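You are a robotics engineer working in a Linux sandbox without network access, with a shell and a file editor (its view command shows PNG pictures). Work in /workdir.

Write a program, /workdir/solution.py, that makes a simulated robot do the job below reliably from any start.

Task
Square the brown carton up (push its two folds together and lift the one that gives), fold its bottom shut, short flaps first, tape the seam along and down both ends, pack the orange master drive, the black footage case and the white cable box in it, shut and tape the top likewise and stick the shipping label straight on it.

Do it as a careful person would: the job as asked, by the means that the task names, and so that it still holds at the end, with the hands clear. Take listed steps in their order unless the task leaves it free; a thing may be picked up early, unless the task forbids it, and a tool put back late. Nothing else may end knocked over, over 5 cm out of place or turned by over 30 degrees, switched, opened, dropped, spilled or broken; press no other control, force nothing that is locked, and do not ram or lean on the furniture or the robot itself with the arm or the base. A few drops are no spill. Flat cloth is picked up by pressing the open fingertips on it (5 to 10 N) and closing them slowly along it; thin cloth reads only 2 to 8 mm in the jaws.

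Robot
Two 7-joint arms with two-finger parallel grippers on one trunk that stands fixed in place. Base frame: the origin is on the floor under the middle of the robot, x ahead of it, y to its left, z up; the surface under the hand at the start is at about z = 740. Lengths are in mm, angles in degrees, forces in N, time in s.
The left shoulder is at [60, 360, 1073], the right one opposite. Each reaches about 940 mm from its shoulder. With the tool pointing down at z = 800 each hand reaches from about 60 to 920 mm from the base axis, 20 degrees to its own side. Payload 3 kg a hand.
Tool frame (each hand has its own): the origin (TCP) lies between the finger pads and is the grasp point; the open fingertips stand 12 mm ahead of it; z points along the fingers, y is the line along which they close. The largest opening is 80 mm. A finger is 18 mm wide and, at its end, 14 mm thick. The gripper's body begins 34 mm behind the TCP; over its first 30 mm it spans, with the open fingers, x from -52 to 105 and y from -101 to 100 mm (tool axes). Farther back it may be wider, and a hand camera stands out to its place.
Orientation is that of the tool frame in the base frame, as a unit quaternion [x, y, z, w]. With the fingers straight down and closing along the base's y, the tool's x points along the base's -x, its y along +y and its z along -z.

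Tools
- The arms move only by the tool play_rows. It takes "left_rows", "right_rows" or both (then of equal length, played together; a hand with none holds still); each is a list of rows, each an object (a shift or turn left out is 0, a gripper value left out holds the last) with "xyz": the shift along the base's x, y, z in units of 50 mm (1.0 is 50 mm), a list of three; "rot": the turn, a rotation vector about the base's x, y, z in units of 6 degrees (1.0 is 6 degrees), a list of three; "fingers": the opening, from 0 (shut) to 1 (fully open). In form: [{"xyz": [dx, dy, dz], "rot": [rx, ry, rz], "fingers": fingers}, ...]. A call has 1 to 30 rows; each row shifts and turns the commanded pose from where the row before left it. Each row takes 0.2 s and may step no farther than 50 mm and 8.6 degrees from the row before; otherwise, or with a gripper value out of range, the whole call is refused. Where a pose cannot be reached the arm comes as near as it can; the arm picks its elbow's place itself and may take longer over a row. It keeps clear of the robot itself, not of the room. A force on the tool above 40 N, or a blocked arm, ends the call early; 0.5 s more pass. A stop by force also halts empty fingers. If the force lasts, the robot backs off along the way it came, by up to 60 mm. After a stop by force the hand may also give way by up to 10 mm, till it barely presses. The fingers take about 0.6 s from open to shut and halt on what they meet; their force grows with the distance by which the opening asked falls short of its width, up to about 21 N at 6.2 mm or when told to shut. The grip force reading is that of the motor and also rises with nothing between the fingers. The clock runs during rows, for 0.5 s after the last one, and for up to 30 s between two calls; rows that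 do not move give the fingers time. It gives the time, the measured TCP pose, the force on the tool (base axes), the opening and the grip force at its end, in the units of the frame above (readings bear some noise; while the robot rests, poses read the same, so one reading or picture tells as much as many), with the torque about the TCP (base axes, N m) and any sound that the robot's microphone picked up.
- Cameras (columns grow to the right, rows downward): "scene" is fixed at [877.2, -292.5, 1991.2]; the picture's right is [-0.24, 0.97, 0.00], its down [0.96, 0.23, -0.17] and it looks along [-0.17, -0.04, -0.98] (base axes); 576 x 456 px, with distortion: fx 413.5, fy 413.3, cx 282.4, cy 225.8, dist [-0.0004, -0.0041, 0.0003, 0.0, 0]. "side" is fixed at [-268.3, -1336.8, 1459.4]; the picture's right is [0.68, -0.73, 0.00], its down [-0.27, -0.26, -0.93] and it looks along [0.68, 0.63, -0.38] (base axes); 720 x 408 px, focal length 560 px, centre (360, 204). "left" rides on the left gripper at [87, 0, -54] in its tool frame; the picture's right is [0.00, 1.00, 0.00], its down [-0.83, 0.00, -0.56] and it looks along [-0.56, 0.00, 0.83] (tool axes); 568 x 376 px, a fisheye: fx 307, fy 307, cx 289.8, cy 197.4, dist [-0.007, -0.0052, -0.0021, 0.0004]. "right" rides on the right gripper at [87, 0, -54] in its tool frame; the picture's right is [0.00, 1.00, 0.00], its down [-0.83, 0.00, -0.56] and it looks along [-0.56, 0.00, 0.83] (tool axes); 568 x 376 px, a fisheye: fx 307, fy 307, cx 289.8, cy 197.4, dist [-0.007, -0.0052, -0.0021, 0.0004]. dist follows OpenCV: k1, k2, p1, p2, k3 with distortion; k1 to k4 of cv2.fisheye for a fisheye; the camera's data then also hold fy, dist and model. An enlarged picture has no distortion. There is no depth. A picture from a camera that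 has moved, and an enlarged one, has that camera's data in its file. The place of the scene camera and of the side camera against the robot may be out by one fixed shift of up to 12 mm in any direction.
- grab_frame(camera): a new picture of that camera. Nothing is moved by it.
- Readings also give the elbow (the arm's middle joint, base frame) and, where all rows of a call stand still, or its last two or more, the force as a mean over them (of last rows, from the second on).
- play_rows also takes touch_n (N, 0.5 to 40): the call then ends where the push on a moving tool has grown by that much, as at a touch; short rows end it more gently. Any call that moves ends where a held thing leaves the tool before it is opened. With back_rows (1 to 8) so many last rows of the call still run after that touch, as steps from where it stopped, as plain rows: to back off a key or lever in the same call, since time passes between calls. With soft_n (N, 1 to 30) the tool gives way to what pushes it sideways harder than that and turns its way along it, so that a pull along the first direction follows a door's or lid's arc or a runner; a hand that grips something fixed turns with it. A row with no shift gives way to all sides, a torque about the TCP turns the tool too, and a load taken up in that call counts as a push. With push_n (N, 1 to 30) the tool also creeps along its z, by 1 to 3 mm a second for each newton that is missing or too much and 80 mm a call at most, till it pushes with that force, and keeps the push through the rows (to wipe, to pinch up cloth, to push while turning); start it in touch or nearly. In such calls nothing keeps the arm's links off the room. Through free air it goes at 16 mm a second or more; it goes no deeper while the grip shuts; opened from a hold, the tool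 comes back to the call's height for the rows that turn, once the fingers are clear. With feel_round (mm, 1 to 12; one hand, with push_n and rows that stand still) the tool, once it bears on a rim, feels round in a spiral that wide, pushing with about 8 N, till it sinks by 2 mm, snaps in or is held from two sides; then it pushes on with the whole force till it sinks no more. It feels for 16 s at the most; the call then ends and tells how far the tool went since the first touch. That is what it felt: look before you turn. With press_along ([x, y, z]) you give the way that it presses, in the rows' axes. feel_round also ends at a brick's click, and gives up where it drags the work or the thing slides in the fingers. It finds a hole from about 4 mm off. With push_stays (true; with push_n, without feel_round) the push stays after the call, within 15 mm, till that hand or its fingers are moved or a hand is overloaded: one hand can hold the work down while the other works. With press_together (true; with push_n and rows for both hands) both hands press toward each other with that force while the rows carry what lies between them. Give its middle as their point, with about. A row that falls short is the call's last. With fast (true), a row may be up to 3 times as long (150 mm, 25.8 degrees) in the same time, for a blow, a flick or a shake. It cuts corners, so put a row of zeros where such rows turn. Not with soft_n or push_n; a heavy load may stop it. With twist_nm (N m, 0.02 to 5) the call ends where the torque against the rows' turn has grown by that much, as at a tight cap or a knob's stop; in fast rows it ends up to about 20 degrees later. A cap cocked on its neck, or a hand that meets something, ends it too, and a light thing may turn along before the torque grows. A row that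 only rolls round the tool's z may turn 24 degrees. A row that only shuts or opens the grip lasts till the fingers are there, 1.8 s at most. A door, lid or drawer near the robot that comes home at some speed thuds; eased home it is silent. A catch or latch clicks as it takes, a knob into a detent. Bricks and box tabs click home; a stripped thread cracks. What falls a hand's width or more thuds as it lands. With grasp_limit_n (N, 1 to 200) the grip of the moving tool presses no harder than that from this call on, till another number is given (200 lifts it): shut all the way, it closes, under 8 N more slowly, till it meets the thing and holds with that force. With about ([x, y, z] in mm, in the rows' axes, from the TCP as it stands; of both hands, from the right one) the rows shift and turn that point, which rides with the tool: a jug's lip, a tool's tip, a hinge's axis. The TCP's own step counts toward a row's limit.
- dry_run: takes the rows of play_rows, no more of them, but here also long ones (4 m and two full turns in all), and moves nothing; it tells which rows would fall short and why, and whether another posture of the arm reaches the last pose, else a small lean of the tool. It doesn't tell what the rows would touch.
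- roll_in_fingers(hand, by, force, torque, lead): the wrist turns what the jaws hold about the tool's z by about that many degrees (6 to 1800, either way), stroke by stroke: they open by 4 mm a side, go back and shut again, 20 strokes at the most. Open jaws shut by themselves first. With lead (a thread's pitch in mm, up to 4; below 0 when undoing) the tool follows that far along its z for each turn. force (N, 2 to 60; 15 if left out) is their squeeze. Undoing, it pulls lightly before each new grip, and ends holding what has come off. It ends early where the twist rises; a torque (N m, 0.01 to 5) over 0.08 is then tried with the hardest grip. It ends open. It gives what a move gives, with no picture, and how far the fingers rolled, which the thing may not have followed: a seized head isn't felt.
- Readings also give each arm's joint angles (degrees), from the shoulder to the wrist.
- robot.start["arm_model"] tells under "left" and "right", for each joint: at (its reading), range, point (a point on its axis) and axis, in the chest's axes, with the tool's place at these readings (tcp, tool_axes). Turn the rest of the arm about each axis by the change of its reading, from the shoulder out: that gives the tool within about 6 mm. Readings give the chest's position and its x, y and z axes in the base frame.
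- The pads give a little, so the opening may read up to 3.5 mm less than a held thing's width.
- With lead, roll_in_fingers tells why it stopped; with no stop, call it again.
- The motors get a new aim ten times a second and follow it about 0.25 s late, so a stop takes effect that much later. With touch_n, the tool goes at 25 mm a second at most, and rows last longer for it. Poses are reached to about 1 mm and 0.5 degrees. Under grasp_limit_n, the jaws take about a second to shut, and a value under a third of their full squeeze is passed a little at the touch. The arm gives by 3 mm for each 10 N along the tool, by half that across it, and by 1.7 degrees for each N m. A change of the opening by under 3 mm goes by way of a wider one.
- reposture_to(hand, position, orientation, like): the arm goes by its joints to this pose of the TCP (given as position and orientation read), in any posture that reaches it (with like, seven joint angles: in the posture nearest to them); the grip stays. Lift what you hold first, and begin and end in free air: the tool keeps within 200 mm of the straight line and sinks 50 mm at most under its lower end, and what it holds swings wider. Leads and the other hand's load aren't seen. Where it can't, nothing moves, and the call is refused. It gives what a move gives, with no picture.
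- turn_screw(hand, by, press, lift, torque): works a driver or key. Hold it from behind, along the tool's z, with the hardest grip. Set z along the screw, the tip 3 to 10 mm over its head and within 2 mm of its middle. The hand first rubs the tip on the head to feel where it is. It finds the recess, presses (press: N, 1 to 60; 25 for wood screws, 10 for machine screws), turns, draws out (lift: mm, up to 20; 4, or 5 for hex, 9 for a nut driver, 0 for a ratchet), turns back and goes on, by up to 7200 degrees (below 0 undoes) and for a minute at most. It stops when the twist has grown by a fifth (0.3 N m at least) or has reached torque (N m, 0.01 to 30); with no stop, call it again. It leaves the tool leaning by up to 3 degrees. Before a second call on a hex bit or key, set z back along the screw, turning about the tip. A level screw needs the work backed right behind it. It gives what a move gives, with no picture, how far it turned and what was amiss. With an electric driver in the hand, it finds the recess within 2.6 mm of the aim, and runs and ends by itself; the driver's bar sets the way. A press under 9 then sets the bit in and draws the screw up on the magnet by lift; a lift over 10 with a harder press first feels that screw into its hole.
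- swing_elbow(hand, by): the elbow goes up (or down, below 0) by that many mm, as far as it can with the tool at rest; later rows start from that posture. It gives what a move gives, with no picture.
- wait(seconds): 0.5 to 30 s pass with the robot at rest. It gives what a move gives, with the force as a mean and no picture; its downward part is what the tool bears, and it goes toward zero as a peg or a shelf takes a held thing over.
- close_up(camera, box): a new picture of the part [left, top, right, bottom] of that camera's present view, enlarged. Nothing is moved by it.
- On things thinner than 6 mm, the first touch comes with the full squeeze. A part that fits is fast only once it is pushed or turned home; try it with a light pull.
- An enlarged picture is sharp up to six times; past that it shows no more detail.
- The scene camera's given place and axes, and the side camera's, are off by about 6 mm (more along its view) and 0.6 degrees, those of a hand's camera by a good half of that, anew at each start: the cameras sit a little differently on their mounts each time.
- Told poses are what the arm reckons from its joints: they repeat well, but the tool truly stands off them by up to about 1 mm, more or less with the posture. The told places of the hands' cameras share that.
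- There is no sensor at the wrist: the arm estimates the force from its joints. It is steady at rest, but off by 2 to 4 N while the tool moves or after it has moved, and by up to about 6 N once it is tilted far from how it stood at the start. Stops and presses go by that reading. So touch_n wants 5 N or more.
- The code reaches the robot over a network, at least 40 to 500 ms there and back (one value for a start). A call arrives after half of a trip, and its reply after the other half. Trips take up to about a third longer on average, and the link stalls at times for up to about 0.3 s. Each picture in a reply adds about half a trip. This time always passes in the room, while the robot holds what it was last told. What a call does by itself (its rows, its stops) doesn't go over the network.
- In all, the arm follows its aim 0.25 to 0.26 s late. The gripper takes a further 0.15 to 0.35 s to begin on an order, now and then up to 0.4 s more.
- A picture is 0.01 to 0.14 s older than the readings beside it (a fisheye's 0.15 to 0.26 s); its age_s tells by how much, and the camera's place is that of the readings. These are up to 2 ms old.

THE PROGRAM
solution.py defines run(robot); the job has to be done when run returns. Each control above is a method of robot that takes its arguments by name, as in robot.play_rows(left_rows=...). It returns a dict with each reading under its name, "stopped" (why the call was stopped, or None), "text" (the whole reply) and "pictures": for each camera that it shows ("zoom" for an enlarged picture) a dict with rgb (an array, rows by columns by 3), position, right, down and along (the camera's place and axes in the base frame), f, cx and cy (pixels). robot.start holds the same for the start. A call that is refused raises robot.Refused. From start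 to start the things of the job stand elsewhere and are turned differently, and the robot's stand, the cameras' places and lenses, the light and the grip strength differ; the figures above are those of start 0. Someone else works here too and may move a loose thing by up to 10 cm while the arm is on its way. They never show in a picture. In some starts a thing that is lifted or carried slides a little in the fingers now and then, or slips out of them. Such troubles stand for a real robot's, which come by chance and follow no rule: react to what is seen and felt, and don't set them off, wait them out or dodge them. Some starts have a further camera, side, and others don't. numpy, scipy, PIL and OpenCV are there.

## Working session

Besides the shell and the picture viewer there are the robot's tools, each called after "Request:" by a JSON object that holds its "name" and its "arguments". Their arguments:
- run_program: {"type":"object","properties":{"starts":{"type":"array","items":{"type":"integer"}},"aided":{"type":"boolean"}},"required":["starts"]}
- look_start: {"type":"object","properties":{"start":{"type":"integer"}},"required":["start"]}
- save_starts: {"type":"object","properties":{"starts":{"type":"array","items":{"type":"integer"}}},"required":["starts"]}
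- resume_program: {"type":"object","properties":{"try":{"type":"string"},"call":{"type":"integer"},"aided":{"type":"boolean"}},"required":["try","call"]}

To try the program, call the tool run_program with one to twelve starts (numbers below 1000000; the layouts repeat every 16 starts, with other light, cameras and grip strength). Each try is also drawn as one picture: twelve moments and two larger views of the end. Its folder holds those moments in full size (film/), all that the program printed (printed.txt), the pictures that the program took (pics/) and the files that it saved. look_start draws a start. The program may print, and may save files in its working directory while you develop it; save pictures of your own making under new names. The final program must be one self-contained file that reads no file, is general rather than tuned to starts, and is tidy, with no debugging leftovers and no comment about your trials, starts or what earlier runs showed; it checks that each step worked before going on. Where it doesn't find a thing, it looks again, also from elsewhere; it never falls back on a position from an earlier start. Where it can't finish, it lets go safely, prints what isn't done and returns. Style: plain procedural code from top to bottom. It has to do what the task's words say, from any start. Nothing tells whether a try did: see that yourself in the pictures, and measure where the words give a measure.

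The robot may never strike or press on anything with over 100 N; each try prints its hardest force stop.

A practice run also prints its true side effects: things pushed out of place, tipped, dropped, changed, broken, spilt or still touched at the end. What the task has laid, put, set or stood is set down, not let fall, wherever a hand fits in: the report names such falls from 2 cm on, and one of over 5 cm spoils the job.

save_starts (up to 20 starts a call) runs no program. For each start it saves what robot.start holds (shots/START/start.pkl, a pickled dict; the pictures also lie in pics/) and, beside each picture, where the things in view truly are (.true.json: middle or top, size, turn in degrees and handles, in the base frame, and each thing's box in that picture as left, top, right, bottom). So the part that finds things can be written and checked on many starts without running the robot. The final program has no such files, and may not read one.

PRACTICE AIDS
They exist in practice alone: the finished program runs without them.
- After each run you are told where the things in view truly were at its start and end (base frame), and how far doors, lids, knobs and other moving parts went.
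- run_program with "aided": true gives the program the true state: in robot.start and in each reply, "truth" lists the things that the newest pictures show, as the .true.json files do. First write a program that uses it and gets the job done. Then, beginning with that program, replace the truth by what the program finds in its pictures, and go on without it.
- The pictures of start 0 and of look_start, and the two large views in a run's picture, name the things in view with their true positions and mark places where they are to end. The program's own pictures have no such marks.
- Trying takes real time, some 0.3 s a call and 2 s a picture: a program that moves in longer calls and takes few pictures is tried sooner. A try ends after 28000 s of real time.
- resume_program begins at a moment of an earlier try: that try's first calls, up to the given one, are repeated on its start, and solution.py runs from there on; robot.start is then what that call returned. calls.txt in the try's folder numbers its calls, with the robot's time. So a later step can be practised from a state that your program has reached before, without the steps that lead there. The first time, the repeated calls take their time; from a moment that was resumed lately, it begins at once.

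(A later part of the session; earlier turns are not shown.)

```bash
cd /workdir && cat src/e_carton.py src/f_tape.py
```

```text
# ---------------------------------------------------------------- squaring the carton up

def work_spot():
    """Where on the mat both arms reach the carton well, its seam pointing at the right shoulder."""
    x, y = state['mat'][:2]
    x, y = np.clip(595, x - 85, x + 70), np.clip(-270, y - 20, y + 25)
    return vec(x, y, np.degrees(np.arctan2(y - SHOULDER['right'][1], x - SHOULDER['right'][0])))


def taping_spot(middle):
    """Where the level tape gun passes the right shoulder, and the hand that holds it is above the table or off its edge."""
    x = np.clip(590, state['mat'][0] - 85, state['mat'][0] + (95 if middle == ON_FLAPS else -35))
    return vec(x, np.interp(x, (460, 610), (-335, -260)), np.interp(x, (560, 610), (22, 10)))


def lengthwise():
    """The carton's spot with x along its long walls, away from the robot."""
    return vec(*state['carton'][:2], wrap(state['carton'][2], 180))


def crosswise():
    """The carton's spot with x along its short walls, away from the robot."""
    return vec(*state['carton'][:2], wrap(state['carton'][2] + 90, 180))


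def flat_route():
    """Spots on the flat carton's way to where both hands have room at its folds: first off its neighbours, then round."""
    def room(spot):
        hands = fold_hands(spot + (0, 0, 90), 1.6, -7)
        points = np.vstack([hand_points(hands['left'], 0), hand_points(hands['right'], 20), rim_points(spot, *FLAT_SIZE)])
        return min(clearance(points, fixtures()), 5), min(clearance(points, item_blocks()), 6)

    start, mat = state['carton'], state['mat']
    offset = np.r_[within(mat, (*start[:2], 0))[:2] + 20, start[2] + 90 - mat[2]]
    if np.all(np.abs(offset) < (40, 35, 6)) and min(room(start)) > 2:
        return [start]
    end = max((vec(*at(mat, (x, y, 0))[:2], mat[2] - 90) for x in (-25, -40, -10) for y in (-15, -25, -5, -35)), key=room)
    if np.all(np.abs(end - start) < 4):
        return [start]
    middle = vec((start[0] + end[0]) / 2, mat[1] - 14 if abs(end[2] - start[2]) > 10 else end[1], start[2])
    return [start, *np.linspace(middle, end, 9)]


def drag_flat_carton(route):
    """Presses the flat carton with both hands and slides it along the route."""
    line = rot(Z, -(route[0][2] + route[-1][2]) / 2) @ Y

    def hands(spot, heights):
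        yaw = (spot[2] - (route[0][2] + route[-1][2]) / 2) / 2
        return {hand: by_tips(at(spot, 105 * s * line + heights[hand] * Z), rot(Z, yaw) @ rot(X, -12 * s) @ rot(Z, -90 * s) @ DOWN)
                for hand, s in SIDE.items()}

    heights = dict.fromkeys(SIDE, MAT + 22)
    move(gate(*SIDE), raised(hands(route[0], heights), 200), raised(hands(route[0], heights), 30), grip=20)
    check_unmoved('carton')
    move(hands(route[0], heights), step=10)
    for hand in SIDE:
        require(touch(hand, -22 * Z), 'the flat carton was not felt')
        heights[hand] = measured(hand)[0][2] - 14
    move(*(hands(spot, heights) for spot in route), step=12)
    note('dragged')  #D
    move(raised(hands(route[-1], heights), 200))


def fold_hands(spot, angle, squeeze, slide=0, tip=1.6, lean=8, press=0):
    """The hands on the two folds, with the lower short wall raised to the angle and the lower long wall to tip."""
    hinge = vec(-25, HALF_SHORT - HALF_LONG + slide, MAT)
    left = hinge + 2 * HALF_LONG * vec(0, cos(tip), sin(tip)) + (0, -squeeze, -2.6)
    right = hinge + (2 * HALF_SHORT - press) * vec(0, -cos(angle), sin(angle)) + (0, squeeze, 4.2)
    stop, hook = rot(X, -lean) @ rot(Z, -90) @ DOWN, rot(X, 10.4 + tip) @ DOWN
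    return {'left': pose_at(spot, left - stop @ (-9, 0, 11), stop),
            'right': pose_at(spot, right - hook @ (0, -10, 8), hook)}


def open_carton():
    """Pushes the two folds together, lifts the one that gives, and bends the corners past square so that they stay."""
    spot, lifts = crosswise(), dict.fromkeys(SIDE, 0.0)
    slide = state['mat'][1] - 110 - spot[1]

    def hands(*arguments, **named):
        return {hand: moved(pose, lifts[hand] * Z) for hand, pose in fold_hands(spot, *arguments, **named).items()}

    beside = hands(1.6, -7)
    move(gate(*SIDE), raised(beside, 200), raised(beside, 40), grip={'left': 0, 'right': 20})
    check_unmoved('carton')
    move(raised(beside, 5), step=10)
    for hand, gap in (('left', 1.3), ('right', 0.6)):
        touch(hand, -9 * Z, step=0.6, push=5)
        lifts[hand] = np.clip(measured(hand)[0][2] - beside[hand][0][2], -2.5, 1) + gap
    note(f'touched {fm(list(lifts.values()), 1)}')  #D
    move(hands(1.6, -7), hands(1.6, 0), hands(2, 8), step=1.5)
    note('pushed')  #D
    move(*(hands(*stage) for stage in ((4, 8), (6, 7), (10, 5), (16, 3), (25, 1.5), (40, 0.5, 0, 2), (55, 0.5, 0, 2.6))), step=5)
    note('55')  #D
    free = force('right')[2]
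    stages = ((56, 4, 12), (62, 8, 25), (72, 13, 36), (82, 17, 44), (88, 17, 45))
    move(*(hands(angle, 0.5, slide, tip, lean) for angle, tip, lean in stages), step=7, turn=3)
    move(hands(88, 0.5, slide, 16, 43, 2), step=1.5)
    note('88')  #D
    upright = force('right')[2] - free > 3
    shift('left', 15 * Y, step=3)
    shift('left', vec(-40, 60, 200))
    require(upright, 'the carton did not open')
    bends = ((95, 1), (108, 0.5), (120, 0), (130, 0), (115, 0), (100, 0), (85, 0), (100, 0), (115, 0), (130, 0))
    returns = [(angle, -1) for angle in range(118, 60, -12)]
    go('right', *(hands(angle, 0, slide, 0, press=press)['right'] for angle, press in bends), step=7)
    note('130')  #D
    go('right', *(hands(angle, 0, slide, 0, press=press)['right'] for angle, press in returns), step=8)
    shift('right', vec(0, -30, 10), step=5)
    shift('right', 120 * Z)
    state['carton'] = vec(*at(spot, (0, HALF_SHORT + slide, 0))[:2], state['carton'][2])


def square_up():
    for _ in range(6):
        find_label()
        find_gun()
        find_items()
        find_flat_carton()
        route = flat_route()
        fold = (*at(route[-1], (-FLAT_SIZE[0] / 2 - 14, -25, 0))[:2], route[-1][2])
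        needed = [(spot, *FLAT_SIZE, MAT + 13) for spot in route[1:]] + [(fold, 26, 30, MAT + 13)]
        if items_on(needed):
            move_item_aside(items_on(needed)[0], needed, [(route[0], *FLAT_SIZE, MAT + 13)])
        elif len(route) > 1:
            drag_flat_carton(route)
        else:
            open_carton()
            find_carton(lying_shape)
            return require(state['skew'] > -20, 'the carton fell flat again')
    raise Unfinished('the flat carton could not be laid ready')


# ---------------------------------------------------------------- turning the carton

def roll(start, end, half_gap, heights, pitch, hold, angle=90):
    """Squeezes the carton between both hands and turns it forward by the angle while it goes from spot to spot.

    heights are those of the walls' middle before, during and after; hold is where the hands bear on the walls.
    """
    def hands(part, height, gap):
        turn = rot(Y, angle * part)
        return {hand: pose_at(start + (end - start) * part, height * Z + turn @ (hold + s * (half_gap + CARD + 14.7 + gap) * Y),
                              turn @ rot(Y, pitch) @ rot(X, -65 * s) @ rot(Z, 90 * s) @ DOWN) for hand, s in SIDE.items()}

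    before, during, after = heights
    if measured('left')[0][1] > 600:
        outside = hands(0, 1060, 120)
        move(gate(*SIDE), step=49, grip=80)
        reposture('left', outside['left'], (25, 35, 10, 100, 90, 45, 5))
        reposture('right', outside['right'], (-12, 30, -17, 110, 60, 92, -10))
        check_unmoved('carton')
    move(hands(0, before + 60, 45), hands(0, before, 35), hands(0, before, 10), step=25)
    free = force('left') - force('right')
    note('beside', q=True)  #D
    move(hands(0, before, -3.5), step=3)
    note('squeezed')  #D
    move(hands(0, before + 25, -3.5), hands(0.25, during, -3.5), hands(0.5, during, -3.5), hands(0.75, during, -3.5),
         hands(1, after + 25, -3.5), hands(1, after + 6, -3.5), step=12, turn=4)
    note('rolled', q=True)  #D
    held = (force('left') - force('right') - free)[1] > 4
    move(hands(1, after, -3.5), hands(1, after, 8), step=3)
    move(hands(1, after + 5, 35), hands(0.5, after + 60, 50), step=20)
    state['carton'] = vec(*end[:2], state['carton'][2] + end[2] - start[2])
    require(held, 'the carton slipped from between the hands')


def leave_sideways():
    """Takes both hands from the carton's sides up past its flaps."""
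    move({hand: (vec(*state['aim'][hand][0][:2], 1050) + (-90, 50 * s, 0), state['aim'][hand][1]) for hand, s in SIDE.items()},
         may_stop=True)


def stand_bottom_up():
    find_carton(lying_shape)
    start = vec(*at(state['carton'], HALF_SHORT * cos(LYING_ANGLE + state['skew']) * X)[:2], crosswise()[2])
    roll(start, work_spot(), HALF_LONG, (ON_LONG_WALL - 2, 930, ON_FLAPS), -45, 30 * Z)
    leave_sideways()
    find_carton(standing_shape(ON_FLAPS))


def turn_over():
    bottom_up, top_up = standing_shape(ON_FLAPS, 90, 90), standing_shape(ON_BOTTOM)
    if find_carton(bottom_up, top_up):
        roll(lengthwise(), work_spot() * (1, 1, 0) + (25, 0, 0), HALF_SHORT, (ON_FLAPS, 945, ON_SHORT_WALL), -45, 0 * Z)
        roll(lengthwise(), work_spot(), HALF_SHORT, (ON_SHORT_WALL, 895, ON_BOTTOM), -62, -30 * X)
        leave_sideways()
    find_carton(top_up)


def slide_carton(middle, target):
    """Pinches an upright long flap and leads the carton to the target spot."""
    start = vec(*state['carton'][:2], wrap(state['carton'][2] + 35, 180) - 35)
    edge = middle + LONG_CREASE + FLAP

    def pinch(spot, height):
        return pose_at(spot, (0, -HALF_SHORT - CARD / 2, edge + height), DOWN)

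    move(gate('right'), {'right': pinch(start, 60)}, step=49, grip=50)
    check_unmoved('carton')
    go('right', pinch(start, -20), step=15)
    fingers(0, 'right')
    note('pinched', 'r')  #D
    require(1 < opening('right') < 8, 'the flap is not between the fingers')
    go('right', *(pinch(spot, -19) for spot in np.linspace(start, target, 9)), step=12, turn=5)
    note('slid', 'r')  #D
    fingers(50, 'right')
    go('right', pinch(target, 60))
    state['carton'] = np.array(target)


# ---------------------------------------------------------------- folding

def fold_short_flaps(middle):
    """Folds both short flaps in at once, and on past level by closing the fingers, so that they stay down."""
    spot = crosswise()

    def hands(angle, radius, gap=-2):
        poses = {}
        for hand, s in SIDE.items():
            rotation = rot(X, -15 * s) @ DOWN
            point, normal = flap_point(s, HALF_LONG, middle + SHORT_CREASE, angle, radius, gap)
            corner = min((rotation @ (0, -s * y, 12) for y in (40, 54)), key=normal.dot)
            poses[hand] = pose_at(spot, point + 29 * X - corner, rotation)
        return poses

    move(gate(*SIDE), raised(hands(0, 62, 20), 90), step=49, grip=80)
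    check_unmoved('carton')
    move(hands(0, 62, 15), step=20)
    move(*(hands(angle, 62) for angle in (0, 20, 40, 60, 74)), step=8)
    for _ in range(2):
        move(*(hands(angle, 50) for angle in (90, 110, 125)), step=8)
        fingers(12, *SIDE)
        note('bent')  #D
        fingers(80, *SIDE)
        move(*(hands(angle, 50, 0) for angle in (110, 90, 72)), step=8)
    move(raised(hands(72, 50, 0), 110), step=20)


def fold_long_flaps(middle):
    """Folds both long flaps shut at once, a few times over to weaken their creases."""
    spot = lengthwise()

    def hands(angle, radius=62, gap=-3):
        poses = {}
        for hand, s in SIDE.items():
            rotation = rot(X, -30 * s) @ rot(Z, -90 * s) @ DOWN
            point, normal = flap_point(s, HALF_SHORT, middle + LONG_CREASE, angle, radius, gap)
            poses[hand] = pose_at(spot, *by_tips(point + normal * 9 * abs(normal @ rotation[:, 0]), rotation))
        return poses

    move(gate(*SIDE), raised(hands(0, gap=30), 90), step=49, grip=80)
    check_unmoved('carton')
    move(hands(0, gap=20), step=20)
    move(hands(0, 65), hands(20, 65), step=5)
    note('20')  #D
    for _ in range(3):
        move(*(hands(angle) for angle in (40, 60, 75, 90)), step=7)
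        if _ == 2: note('90')  #D
        move(*(hands(angle, gap=0) for angle in (75, 60, 40)), step=10)
    move(raised(hands(20, gap=30), 60))


def fold_shut(middle):
    all_up, short_in, all_in = standing_shape(middle), standing_shape(middle, 90), standing_shape(middle, 90, SPRUNG_ANGLE)
    across = work_spot() - (0, 0, 90)
    find_carton(all_up, short_in)
    if not near(state['carton'], across, 50, 15):
        slide_carton(middle, across)
        find_carton(all_up, short_in)
    fold_short_flaps(middle)
    require(find_carton(short_in, all_up), 'the short flaps did not stay down')
    slide_carton(middle, taping_spot(middle))
    find_carton(short_in)
    fold_long_flaps(middle)
    require(find_carton(all_in, short_in), 'the long flaps did not stay folded')

# ---------------------------------------------------------------- taping

def gun_rest():
    return pose_at(state['gun'], (GUN_GRIP, 0, GUN_Z), DOWN)


def take_gun():
    """Grasps the handle with one finger up against the roll, which keeps the gun from turning in the jaws."""
    beside = pose_at(state['gun'], (-3, 0, GUN_Z), DOWN)
    move(gate('right'), {'right': moved(beside, 200 * Z)}, {'right': moved(beside, 50 * Z)}, grip=46)
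    check_undisturbed(state['gun'], 160)
    go('right', beside, step=12)
    fingers(28, 'right')
    go('right', pose_at(state['gun'], (GUN_GRIP + 3, 0, GUN_Z), DOWN), step=2)
    fingers(0, 'right')
    note('gun', 'r'); dbg_gun()  #D
    require(17 < opening('right') < 27, 'the tape gun is not in the hand')
    state['held']['right'] = gun_rest()
    go('right', moved(gun_rest(), 120 * Z), (vec(540, gun_rest()[0][1], GUN_Z + 330), gun_rest()[1]), step=30)


def return_gun():
    reposture('right', moved(gun_rest(), 300 * Z), (-17, 19, -11, 121, 6, 40, -42))
    go('right', moved(gun_rest(), 15 * Z), step=30)
    touch('right', -15 * Z, step=1.5)
    fingers(46, 'right')
    del state['held']['right']
    go('right', pose_at(state['gun'], (0, 0, GUN_Z + 5), DOWN), moved(gun_rest(), 200 * Z), step=25)


def tape_seam(middle):
    """Holds the long flaps shut with the left hand, and rolls tape up the far end, along the seam and down the near end."""
    find_carton(standing_shape(middle, 90, 55), 0)
    find_gun(overview())
    spot, top, end = lengthwise(), middle + LONG_CREASE + CARD / 2, HALF_LONG + CARD
    on_both = pose_at(spot, *by_tips(vec(-68, 0, top + 4.5), rot(Z, -35) @ rot(Y, -30) @ DOWN))
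    on_one = pose_at(spot, *by_tips(vec(0, 70, top + 4), rot(X, -26) @ rot(Z, -90) @ DOWN))
    reach = ROLLER - GUN_GRIP * X

    def gun_pose(x, z, lean, y=0):
        """The pose that has the roller's axle at x along the seam and z above the top, the handle leaning toward the robot."""
        axes = rot(Y, -lean) @ np.column_stack([-Z, X, -Y])
        return pose_at(spot, vec(x, y, top + z) - axes @ reach, axes @ DOWN)

    def roller(*stages, **options):
        if DETAIL: return dbg_roller(stages, options, gun_pose, spot, top, reach)  #D
        go('right', *(gun_pose(*stage) for stage in stages), **options)

    move(gate('left'), step=49, grip=76)
    reposture('left', moved(on_both, 150 * Z), (45, 30, 10, 85, -35, 45, 55))
    go('left', moved(on_both, 70 * Z))
    go('left', moved(on_both, -8.5 * Z), step=6)
    note('held', 'l', q=True)  #D
    take_gun()
    roller((-20, 70, 0, -180), (60, 50, 0), (end + 10, 35, 0), (end + 32, 10, -4), (end + 24, -54, -4), step=25, turn=6)
    state['heard'] = ''
    for depth in (7, 14, 22, 32):
        roller((end - depth, -54, -4), (end - depth, -44, -4), step=3)
        if 'rip' in state['heard']:
            break
    note(f'pressed {depth}', q=True)  #D
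    roller((end - depth, -14, -4), (end + 8, -6, -2), step=4)
    roller((end + 13, 6, 12), (end + 12, 9, 30), (end, 16, 35), (end - 14, 7, 35), step=4, turn=4)
    roller((70, 7, 30), (15, 10, 12), step=6)
    note('mid')  #D
    reach[0] += measured('right')[0][2] - gun_pose(15, ROLLER_RADIUS, 12)[0][2]
    dbg('   reach', reach)  #D
    go('left', moved(on_both, 40 * Z), moved(on_both, rot(Z, spot[2]) @ (-20, 90, 50)), moved(on_one, 25 * Z), step=25)
    go('left', moved(on_one, -8 * Z), step=3)
    note('side', q=True)  #D
    roller((-40, 8, 30), (10 - end, 7, 45), step=6, turn=3)
    roller((-end - 6, 13, 55), (-end - 15, 5, 66), (-end - 16, -5, 88), (-end - 15, -10, 100), step=10, turn=4)
    note('near', q=True)  #D
    inward = dict(push_n=7, press_along=(rot(Z, spot[2]) @ X).tolist())
    for stroke, step in ((2, 0.3), (20, 4), (21, 4)):
        n = len(state['heard'])  #D
        shift('right', -stroke * Z, step=step, **inward)
        note('down ' + state['heard'][n:] + fm(state['reply']['right_wrist_torque'], 2), 'r', q=True); dbg_gun()  #D
    state['aim']['right'] = measured('right')
    roller((-end - 10, -54, 80), (-end - 9, -54, 60), (-end - 8, -54, 45), (-end - 9, -54, 38), (-end - 10, -54, 30), step=10, turn=4)
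    note('cut')  #D
    roller((-end - 50, -54, 30), step=6)
    roller((-end - 55, 40, 28), (-100, 30, 0, -220), step=30, turn=6)
    laid, cut = state['heard'].count('rip'), 'snap' in state['heard']
    dbg('rips', laid, cut)  #D
    shift('left', vec(0, 40, 100))
    return_gun()
    dbg_tape(middle)  #D
    require(laid >= 12 and cut, 'the tape did not run')


def tape_bottom():
    tape_seam(ON_FLAPS)


def tape_top():
    tape_seam(ON_BOTTOM)
```

```bash
cd /workdir && cat src/g_pack.py src/h_label.py src/z_run.py src/dbg.py; cat tools/ed.py tools/sum.sh
```

```text
# ---------------------------------------------------------------- packing

def holding(spot, top):
    """The left hand's pose on an item whose top is at that height. Its lean keeps the wrist above the carton's flaps."""
    return pose_at(spot, (10, 0, top - 1), rot(Y, 6) @ DOWN)


def item_grasp(name, spot, blocks):
    """The room that the better of the two grasps across an item's width leaves the hand, and that grasp."""
    _, width, height = ITEMS[name]['size']
    poses = [holding((*spot[:2], yaw), ground(spot) + height)
             for yaw in wrap(spot[2] + 60, 180) - 60 + np.array([0, 180, -180]) if -165 < yaw < 65]
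    return max(((min(clearance(hand_points(pose, width + 18), blocks), 15), pose) for pose in poses), key=lambda way: way[0])


def check_item(name):
    """Raises unless the left hand's camera shows the item where it was found."""
    spot = state['items'][name]
    view = hand_view('left')
    seen, contrast = search_item(name, view, at(spot, ground(spot) * Z), 60)
    seen = fit_item(name, view, seen, ground(spot))[0]
    dbg('hand sees', seen - spot, round(contrast, 2))  #D
    require(contrast > 0.1 and np.linalg.norm(seen[:2] - spot[:2]) < 12 and abs(wrap(seen[2] - spot[2], 180)) < 8,
            f'the {name} was moved meanwhile')


def overhead(pose):
    """The upright hand above the pose, high enough to carry an item over the flaps."""
    return vec(*pose[0][:2], CARRY_Z), pose[1] @ rot(Y, -4)


def carry_item(name, grasp, *way):
    """Picks an item up, takes it along the way and sets it down by feel at the way's end."""
    width = ITEMS[name]['size'][1]
    move(gate('left'), {'left': overhead(grasp)}, {'left': moved(grasp, 80 * Z)}, grip=width + 18)
    check_item(name)
    go('left', grasp, step=12)
    fingers(0, 'left')
    note('item', 'l')  #D
    require(abs(opening('left') - width + 1) < 5, f'the {name} is not in the hand')
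    state['held']['left'] = grasp
    go('left', overhead(grasp), way[0], step=30, turn=6)
    note('over', 'l', q=True)  #D
    go('left', *way[1:-1], moved(way[-1], 8 * Z), step=8)
    note('low', 'l', q=True)  #D
    touch('left', -10 * Z, step=1)
    note('down', 'l')  #D
    fingers(width + 12, 'left')
    del state['held']['left']
    shift('left', 30 * Z, step=8)
    hand_view('left'); note('released', 'l')  #D
    go('left', *way[-2::-1], step=15)


def drag_item(name, end, blocks):
    """Presses on an item with the shut fingers and slides it to the end spot."""
    start, height = state['items'][name], ITEMS[name]['size'][2]

    def press(spot, yaw, lean):
        return by_tips(at(spot, (ground(spot) + height + 9 * abs(sin(lean))) * Z), rot(Z, yaw) @ rot(Y, lean) @ DOWN)

    yaw, lean = max(((yaw, lean) for lean in (0, -12, 20, 35) for yaw in (0, -30, 30, -60, -90, 60, -120, -150)),
                    key=lambda how: min(15, *(clearance(hand_points(press(spot, *how), 0), blocks) for spot in np.linspace(start, end, 3))))
    dbg('drag', name, start, end, yaw, lean)  #D
    first = press(start, yaw, lean)
    move(gate('left'), {'left': moved(first, 200 * Z)}, {'left': moved(first, 70 * Z)}, grip=0)
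    check_item(name)
    go('left', moved(first, 7 * Z), step=12)
    require(touch('left', -14 * Z, step=0.8, push=5), f'the {name} was not felt')
    level = (measured('left')[0][2] - first[0][2] - 1.5) * Z
    go('left', *(moved(press(spot, yaw, lean), level) for spot in np.linspace(start, end, 5)), step=8)
    note('dragged', 'l')  #D
    shift('left', 200 * Z)


def move_item_aside(name, keep_off, standing=()):
    """Takes an item to the nearest place that is off the blocks and leaves room to grasp it; drags it if it is hemmed in."""
    start, (length, width, _) = state['items'][name], ITEMS[name]['size']
    blocks = obstacles(name) + list(standing)
    free, grasp = item_grasp(name, start, blocks)

    def release(end):
        return moved(grasp, vec(*(end - start)[:2], ground(end) - ground(start)))

    def room(end):
        rim = rim_points(end, length, width)
        if not on_table(rim - 15 * X).all() or np.linalg.norm(end[:2] - SHOULDER['left']) > 720:
            return -999
        at_end = min(item_grasp(name, end, blocks + keep_off)[0], clearance(rim, blocks + keep_off) - 5, 18)
        if free > 4:
            return min(at_end, clearance(hand_points(release(end), width + 18), blocks))
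        on_the_way = min(clearance(rim_points(spot, length, width), blocks) for spot in np.linspace(start, end, 5)[1:])
        return at_end + 3 * min(item_grasp(name, end, blocks)[0] - 10, on_the_way, 5) - 20 * max(ground(end) - ground(start), 0)

    end = max((start + (distance * cos(angle), distance * sin(angle), 0)
               for distance in range(25, 400 if free > 4 else 180, 20) for angle in range(0, 360, 20)), key=room)
    dbg('spot', name, start, end, round(free), round(room(end)))  #D
    if free > 4:
        carry_item(name, grasp, overhead(release(end)), release(end))
    else:
        drag_item(name, end, blocks)
    state['items'][name] = end


def items_on(blocks):
    return [name for name, spot in state['items'].items() if clearance(rim_points(spot, *ITEMS[name]['size'][:2]), blocks) < 3]


def carton_block(spot):
    return spot, 2 * (HALF_LONG + CARD), 2 * (HALF_SHORT + CARD), ON_BOTTOM + LONG_CREASE + FLAP


def packing_spot():
    """The spot on the mat, nearest to the work spot, where the left hand reaches the carton's floor."""
    def merit(spot):
        room = clearance(rim_points(*carton_block(spot)[:3]), fixtures())
        return min(room, 40) - 3 * max(np.linalg.norm(spot[:2] - SHOULDER['left']) - 735, 0) - np.linalg.norm(spot - work_spot()) / 20

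    return max((vec(*at(state['mat'], (x, y, 0))[:2], 32) for x in range(-75, 70, 5) for y in range(-30, 120, 5)), key=merit)


def pack_item(name):
    """Stacks an item in the middle of the carton, where the short flaps swing clear of it."""
    target = packing_spot()
    for _ in range(7):
        find_carton(standing_shape(ON_BOTTOM), 0)
        find_items(overview())
        spot = lengthwise()
        arrived = np.abs(spot - target).max() < 8
        route = [carton_block(step) for step in np.linspace(spot, target, 1 if arrived else 4)]
        free, grasp = item_grasp(name, state['items'][name], obstacles(name) + route[-1:])
        in_the_way = ([] if arrived else items_on(route)) + ([] if free > 4 else [name])
        if in_the_way:
            move_item_aside(in_the_way[0], route, route[:1])
        elif not arrived:
            slide_carton(ON_BOTTOM, target)
        else:
            top = MAT + CARD + sum(item['size'][2] for other, item in ITEMS.items() if other == name or other not in state['items'])
            release = holding((*at(spot, -12 * Y)[:2], spot[2] - 90), top)
            entry = overhead(moved(release, rot(Z, spot[2]) @ (0, -5, 0)))
            carry_item(name, grasp, entry, moved(entry, -130 * Z), release)
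            del state['items'][name]
            return
    raise Unfinished(f'there is no room to grasp the {name}')


def pack_drive():
    pack_item('orange master drive')


def pack_case():
    pack_item('black footage case')


def pack_cable_box():
    pack_item('white cable box')


# ---------------------------------------------------------------- labelling

LABEL_GRIP = rot(Y, -90) @ rot(Z, -90) @ DOWN


def label_pose(spot, x, y, z, pitch, in_hand=(-4, 0, 0)):
    """The left hand's pose that has the label's near edge at (x, y, z) of the spot and the label pitched down ahead."""
    axes = rot(Y, pitch) @ rot(Z, -in_hand[2])
    return pose_at(spot, vec(x, y, z) - axes @ (*in_hand[:2], 0), axes @ LABEL_GRIP)


def carry_label(*poses, **options):
    """Paper is too thin for the hand to feel surely, so a stop for its loss is passed over, and a look decides."""
    for pose in poses:
        require(any(go('left', pose, may_stop=True, **options) for _ in range(4)), 'the left hand was stopped')


def take_label():
    """Pinches the label's free end and peels it off the feeder. Gives the spot of its near edge in the fingers."""
    find_label(overview())
    spot, edge = state['label'], -LABEL_SIZE[0] / 2
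    move(gate('left'), step=49, grip=24)
    reposture('left', label_pose(spot, edge - 40, 0, LABEL_Z + 170, 45), (29, 35, -1, 111, -109, 21, 41))
    go('left', label_pose(spot, edge - 35, 0, LABEL_Z + 14, 45), step=25)
    go('left', label_pose(spot, edge - 10, 0, LABEL_Z + 9, 45), label_pose(spot, edge + 8, 0, LABEL_Z + 9, 45), step=5)
    note('under', 'l', q=True)  #D
    go('left', label_pose(spot, edge + 8, 0, LABEL_Z + 16, 45), step=3, grip=12)
    go('left', label_pose(spot, edge + 8, 0, LABEL_Z + 19, 45), step=1, grip=0)
    fingers(0, 'left')
    note('pinched', 'l'); dbg_label()  #D
    carry_label(label_pose(spot, edge - 40, 0, LABEL_Z + 70, 45), label_pose(spot, edge - 120, 0, LABEL_Z + 130, 30), step=8)
    note('peeled', 'l', q=True)  #D
    position, rotation = measured('left')
    axes = rotation @ LABEL_GRIP.T
    view = close_view(position + 53 * axes[:, 0], 110)
    view = dict(view, position=(view['position'] - position) @ axes, axes=axes.T @ view['axes'])
    seen, contrast = fit_outline(view, 'bright', lambda: [block(*LABEL_SIZE, 0)], [(53 * cos(a), 53 * sin(a), a) for a in range(-20, 21, 4)], (4, 1.5))
    dbg('in hand', seen, contrast); dbg_label()  #D
    require(contrast > 0.15, 'the label is not in the hand')
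    return (*at(seen, edge * X)[:2], seen[2])


def stick_label():
    """Lays the label along one top flap, far end first, and presses it down from end to end with the other hand."""
    find_carton(standing_shape(ON_BOTTOM, 90, 90), 0)
    spot, top = lengthwise(), ON_BOTTOM + LONG_CREASE + CARD / 2
    in_hand = take_label()
    far, side = 42, 43

    def held(back, height, pitch):
        return label_pose(spot, far - back, side, top + height, pitch, in_hand)

    def dab(x, height):
        return pose_at(spot, *by_tips(vec(x, side, top + height), DOWN))

    carry_label(held(99, 110, 30), held(99, 66, 30), step=20)
    carry_label(held(99, 57, 30), held(104, 40, 38), held(104, 23.5, 50), step=3, turn=2)
    note('laid', 'l', q=True); dbg_label()  #D
    tack = pose_at(spot, *by_tips(vec(far - 18, side - 15, top + 6.4), rot(X, 45) @ rot(Z, 90) @ DOWN))
    move(gate('right'), {'right': moved(tack, vec(0, -80, 80))}, {'right': moved(tack, 15 * Z)}, grip=0)
    go('right', moved(tack, -4 * Z), step=3)
    note('tacked'); dbg_label()  #D
    carry_label(held(104, 26, 50), step=1, grip=9)
    carry_label(held(125, 45, 50), step=2)
    note('released'); dbg_label()  #D
    go('left', held(150, 150, 50))
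    shift('right', 70 * Z)
    move(gate('left'), step=49, may_stop=True)
    go('right', dab(far - 12, 50), grip=30)
    for x in np.linspace(far - 12, far - LABEL_SIZE[0] + 12, 7):
        go('right', dab(x, 8), dab(x, -3.5), step=3)
        note('dab', 'r')  #D
        go('right', dab(x, 8), step=6)
    shift('right', 150 * Z)
    park()
    close_view(at(spot, top * Z), 170); dbg_label()  #D


# ---------------------------------------------------------------- the job

def look_round():
    park()
    find_mat()
    calibrate()
    park()
    find_mat()


STEPS = [
    ('look round', look_round),
    ('square the carton up', square_up),
    ('stand the carton bottom up', stand_bottom_up),
    ('fold the bottom shut', fold_bottom),
    ('tape the bottom', tape_bottom),
    ('turn the carton over', turn_over),
    ('pack the orange master drive', pack_drive),
    ('pack the black footage case', pack_case),
    ('pack the white cable box', pack_cable_box),
    ('fold the top shut', fold_top),
    ('tape the top', tape_top),
    ('stick the label on', stick_label),
]


def run(robot):
    state.update(robot=robot, reply=robot.start, heard='', correction=np.zeros(6), items=dict.fromkeys(ITEMS), held={})
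    state['aim'] = {hand: measured(hand) for hand in SIDE}
    for number, (name, step) in enumerate(STEPS):
        if not dbg_step(number, name): continue  #D
        try:
            step()
        except Exception:  #D
            return dbg_crash()  #D


# ================= development aids
import pickle, os, time
np.set_printoptions(precision=1, suppress=True, linewidth=220)
D = {'truth': {}, 'fresh': set(), 'base': 0, 'n': 0, 'fits': 0, 't0': time.time()}
def fm(v, n=0): return ','.join(f'{x:.{n}f}' for x in v)
def dbg(*a):
    with open('log.txt', 'a') as f: print(*a, file=f)
def dbg_reply(control, r):
    D['n'] += 1
    if r.get('truth'):
        D['fresh'] = {t['name'] for t in r['truth']}
        for t in r['truth']: D['truth'][t['name']] = t
    extra = {k: v for k, v in r.items() if not k.startswith(('left_', 'right_', 'chest', 'left joints', 'right joints', 'stop')) and k not in ('text', 'time', 'truth', 'pictures') and not (k == 'heard' and not v.replace('rip', '').strip(', '))}
    if extra and control not in ('grab_frame', 'close_up'): dbg(f"   [{D['n']}] extra", str(extra)[:230])
    if r.get('stopped') and 'changed by as much' not in r['stopped']: dbg(f"   [{D['n']}] STOP", r['stopped'][:120])
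def tstr():
    T = D['truth']
    s = ' '.join(''.join(w[0] for w in n.split()[2:4]) + f"{T[n]['now']:.0f}" for n in sorted(D['fresh']) if 'now' in T[n] and 'carton' in n and abs(T[n]['now']) > 2.5 and n.split()[2:] not in (['back', 'wall'], ['left', 'wall']))
    return s
def note(tag, hands='lr', q=False):
    r = state['reply']; out = f"[{D['n']}] {tag}"
    for h in hands:
        h = {'l': 'left', 'r': 'right'}[h]
        p, R = measured(h); e = Rotation.from_matrix(R @ state['aim'][h][1].T).magnitude() * 57.3; d = p - state['aim'][h][0]
        out += f" |{h[0]} {fm(p)}" + (f" d{fm(d)}" if np.abs(d).max() > 1.5 else '') + (f" e{e:.1f}" if e > .8 else '') + f" F{fm(force(h))}" + (f" o{opening(h):.0f}" if 0.5 < opening(h) < 79 else '')
        if q: out += ' q' + fm(r[h + '_joint angles'])
    n = state['heard'].count('rip')
    dbg(out, tstr(), f'rip{n}' if n and 'right' in state['held'] else '')
def dbg_fit(view, shape, v, c):
    im = np.ascontiguousarray(view['rgb'][..., ::-1])
    for p in shape(*v[3:]): cv2.polylines(im, [(cv2.convexHull(project(view, at(v, p)).astype(np.float32)) * 16).astype(np.int32)], True, (255, 255, 0), 1, cv2.LINE_AA, 4)
    cv2.putText(im, f"{D['n']} {c:.2f}", (5, 25), 0, .8, (255, 0, 255), 2)
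    cv2.imwrite(f"fit{D['n']:03d}.jpg", im); D['view'] = view
def true_carton():
    T = D['truth']; F = D['fresh']
    for a, b in (('brown carton', 'brown carton back wall'), ('brown carton left wall', 'brown carton right wall')):
        if a in F and b in F: return (np.array(T[a]['centre']) + T[b]['centre']) / 2
def dbg_carton(fit, c):
    t = true_carton(); T = D['truth']
    pickle.dump((D['view'], fit, {k: T[k] for k in D['fresh']}, state['mat']), open(f"carton{D['n']:03d}.pkl", 'wb'))
    s = f" err {fm(fit[:2] - t[:2], 1)} z{t[2]:.0f}" if t is not None else ''
    if 'brown carton' in D['fresh']: s += f" yaw {T['brown carton']['yaw']}"
    for n in ITEMS:
        if n in D['fresh'] and n not in state['items']: s += f" {n[:2]}:{fm(within(fit, T[n]['centre']))}/{wrap(T[n]['yaw'] - fit[2], 180):.0f}"
    dbg(f"[{D['n']}] carton {fm(fit, 1)} c{c:.2f}" + s, tstr())
def dbg_step(number, name):
    if RESUME and not D.get('resumed'):
        if number < RESUME[1]: return False
        saved, n = pickle.load(open(f'/workdir/runs/{RESUME[0]}/state{number}.pkl', 'rb'))
        state.update(saved); D['n'] = n; D['resumed'] = True
    if number > LAST + 1: return False
    pickle.dump(({k: v for k, v in state.items() if k != 'robot'}, D['n']), open(f'state{number}.pkl', 'wb'))
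    dbg(f"== {number} {name} [call {D['n']}] t={state['reply'].get('time')} real={time.time() - D['t0']:.0f}")
    return number <= LAST
def dbg_crash():
    import traceback, sys
    dbg('CRASH', repr(sys.exc_info()[1])[:200], ' < '.join(f'{f.name}:{f.lineno}' for f in traceback.extract_tb(sys.exc_info()[2])[::-1]))
    note('then', q=True); call('grab_frame', camera='side' if 'side' in state['robot'].start.get('pictures', {'side': 0}) else 'scene')
def dbg_label():
    call('close_up', camera='side', box=[200, 60, 520, 300]) if 'side' in D.setdefault('cams', state['robot'].start.get('pictures', {})) else overview()
    t = D['truth'].get('shipping label')
    if t and 'shipping label' in D['fresh']: dbg('   label', {k: v for k, v in t.items() if k not in ('name', 'box', 'size', 'boxes')}, 'in carton', within(lengthwise(), t['centre']), round(wrap(t['yaw'] + 90 - lengthwise()[2], 180), 1))
def dbg_tape(middle):
    spot, top = lengthwise(), middle + 53
    move(gate('left'), step=49, may_stop=True)
    for tag, x, y, yaw in (('near', -215, 0, 0), ('far', 190, -50, 125)):
        go('right', pose_at(spot, (x, y, top + 130), rot(Z, yaw) @ DOWN), pose_at(spot, (x, y, top + 20), rot(Z, yaw) @ rot(Y, -10 if x < 0 else 0) @ DOWN), step=49, grip=80, may_stop=True)
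        v = hand_view('right'); c = project(v, at(spot, (np.sign(x) * 124, 0, top - 35)))
        box = np.clip([c[0] - 110, c[1] - 73, c[0] + 110, c[1] + 73], 0, [v['rgb'].shape[1], v['rgb'].shape[0]] * 2)
        cv2.imwrite(f'tape{D["n"]:03d}{tag}.jpg', call('close_up', camera='right', box=[int(b) for b in box])['pictures']['zoom']['rgb'][..., ::-1])
        shift('right', 110 * Z, may_stop=True)
DETAIL = False
def dbg_gun(say=True):
    if not DETAIL: return ''
    if say: hand_view('right')
    t = D['truth'].get('red tape gun')
    if 'red tape gun' not in D['fresh']: return ''
    p, R = measured('right'); c, h = ((np.array(v) - p) @ R @ DOWN for v in (t['centre'], t['handles'][0]))
    s = f"g{fm(c)} a{np.degrees(np.arctan2(*(c - h)[1::-1])) - 10.3:.0f},{np.degrees(np.arctan2(*(c - h)[2::-2])):.0f}"
    if say: dbg('  ', s)
    return s
def dbg_roller(stages, options, gun_pose, spot, top, reach):
    for st in stages:
        n = len(state['heard']); x, z, lean = st[:3]
        go('right', gun_pose(*st), **options); r = state['reply']
        p, R = measured('right'); g = within(spot, p + R @ DOWN.T @ reach) - top * Z
        if options['step'] < 20 or st is stages[-1]:
            dbg(f"[{D['n']}] {x - np.sign(x) * 123.6 * (abs(x) > 90):.0f},{z},{lean} d{g[0] - x:.1f},{g[2] - z:.1f} F{fm((force('right') @ rot(Z, spot[2]))[::2])} T{(vec(*r['right_wrist_torque']) @ rot(Z, spot[2]))[1]:.2f} o{opening('right'):.1f}", dbg_gun(False), 'b' + fm(within(spot, D['truth']['brown carton']['centre'])[:1]) if 'brown carton' in D['fresh'] else '', state['heard'][n:])
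"""from ed import *: rep(file, old, new) / span(file, start, end, new)"""
def rep(f, old, new, n=1):
    p='/workdir/'+(f if '/' in f else 'src/'+f+('' if f.endswith('.py') else '.py')); s=open(p).read()
    assert s.count(old)>=1 and (n==0 or s.count(old)==n), (f, s.count(old), old[:60])
    open(p,'w').write(s.replace(old,new))
def span(f, start, end, new):
    p='/workdir/'+(f if '/' in f else 'src/'+f+('' if f.endswith('.py') else '.py')); s=open(p).read()
    a=s.index(start); b=s.index(end,a+1) if end else len(s)
    open(p,'w').write(s[:a]+new+s[b:])
#!/bin/bash
# sum.sh [run number] [extra grep]: troubles and last step of each start of a run
cd /workdir; n=${1:-$(ls runs | sort -V | tail -1 | cut -d_ -f1)}
for d in $(ls -d runs/${n}_* | sort -V); do echo "## $d $(grep '^==' $d/log.txt | tail -1)"; grep -E "STOP|CRASH|RETRY|extra \{'[^h]|thud|crack${2:+|$2}" $d/log.txt | cut -c1-210; done; date +%T
```

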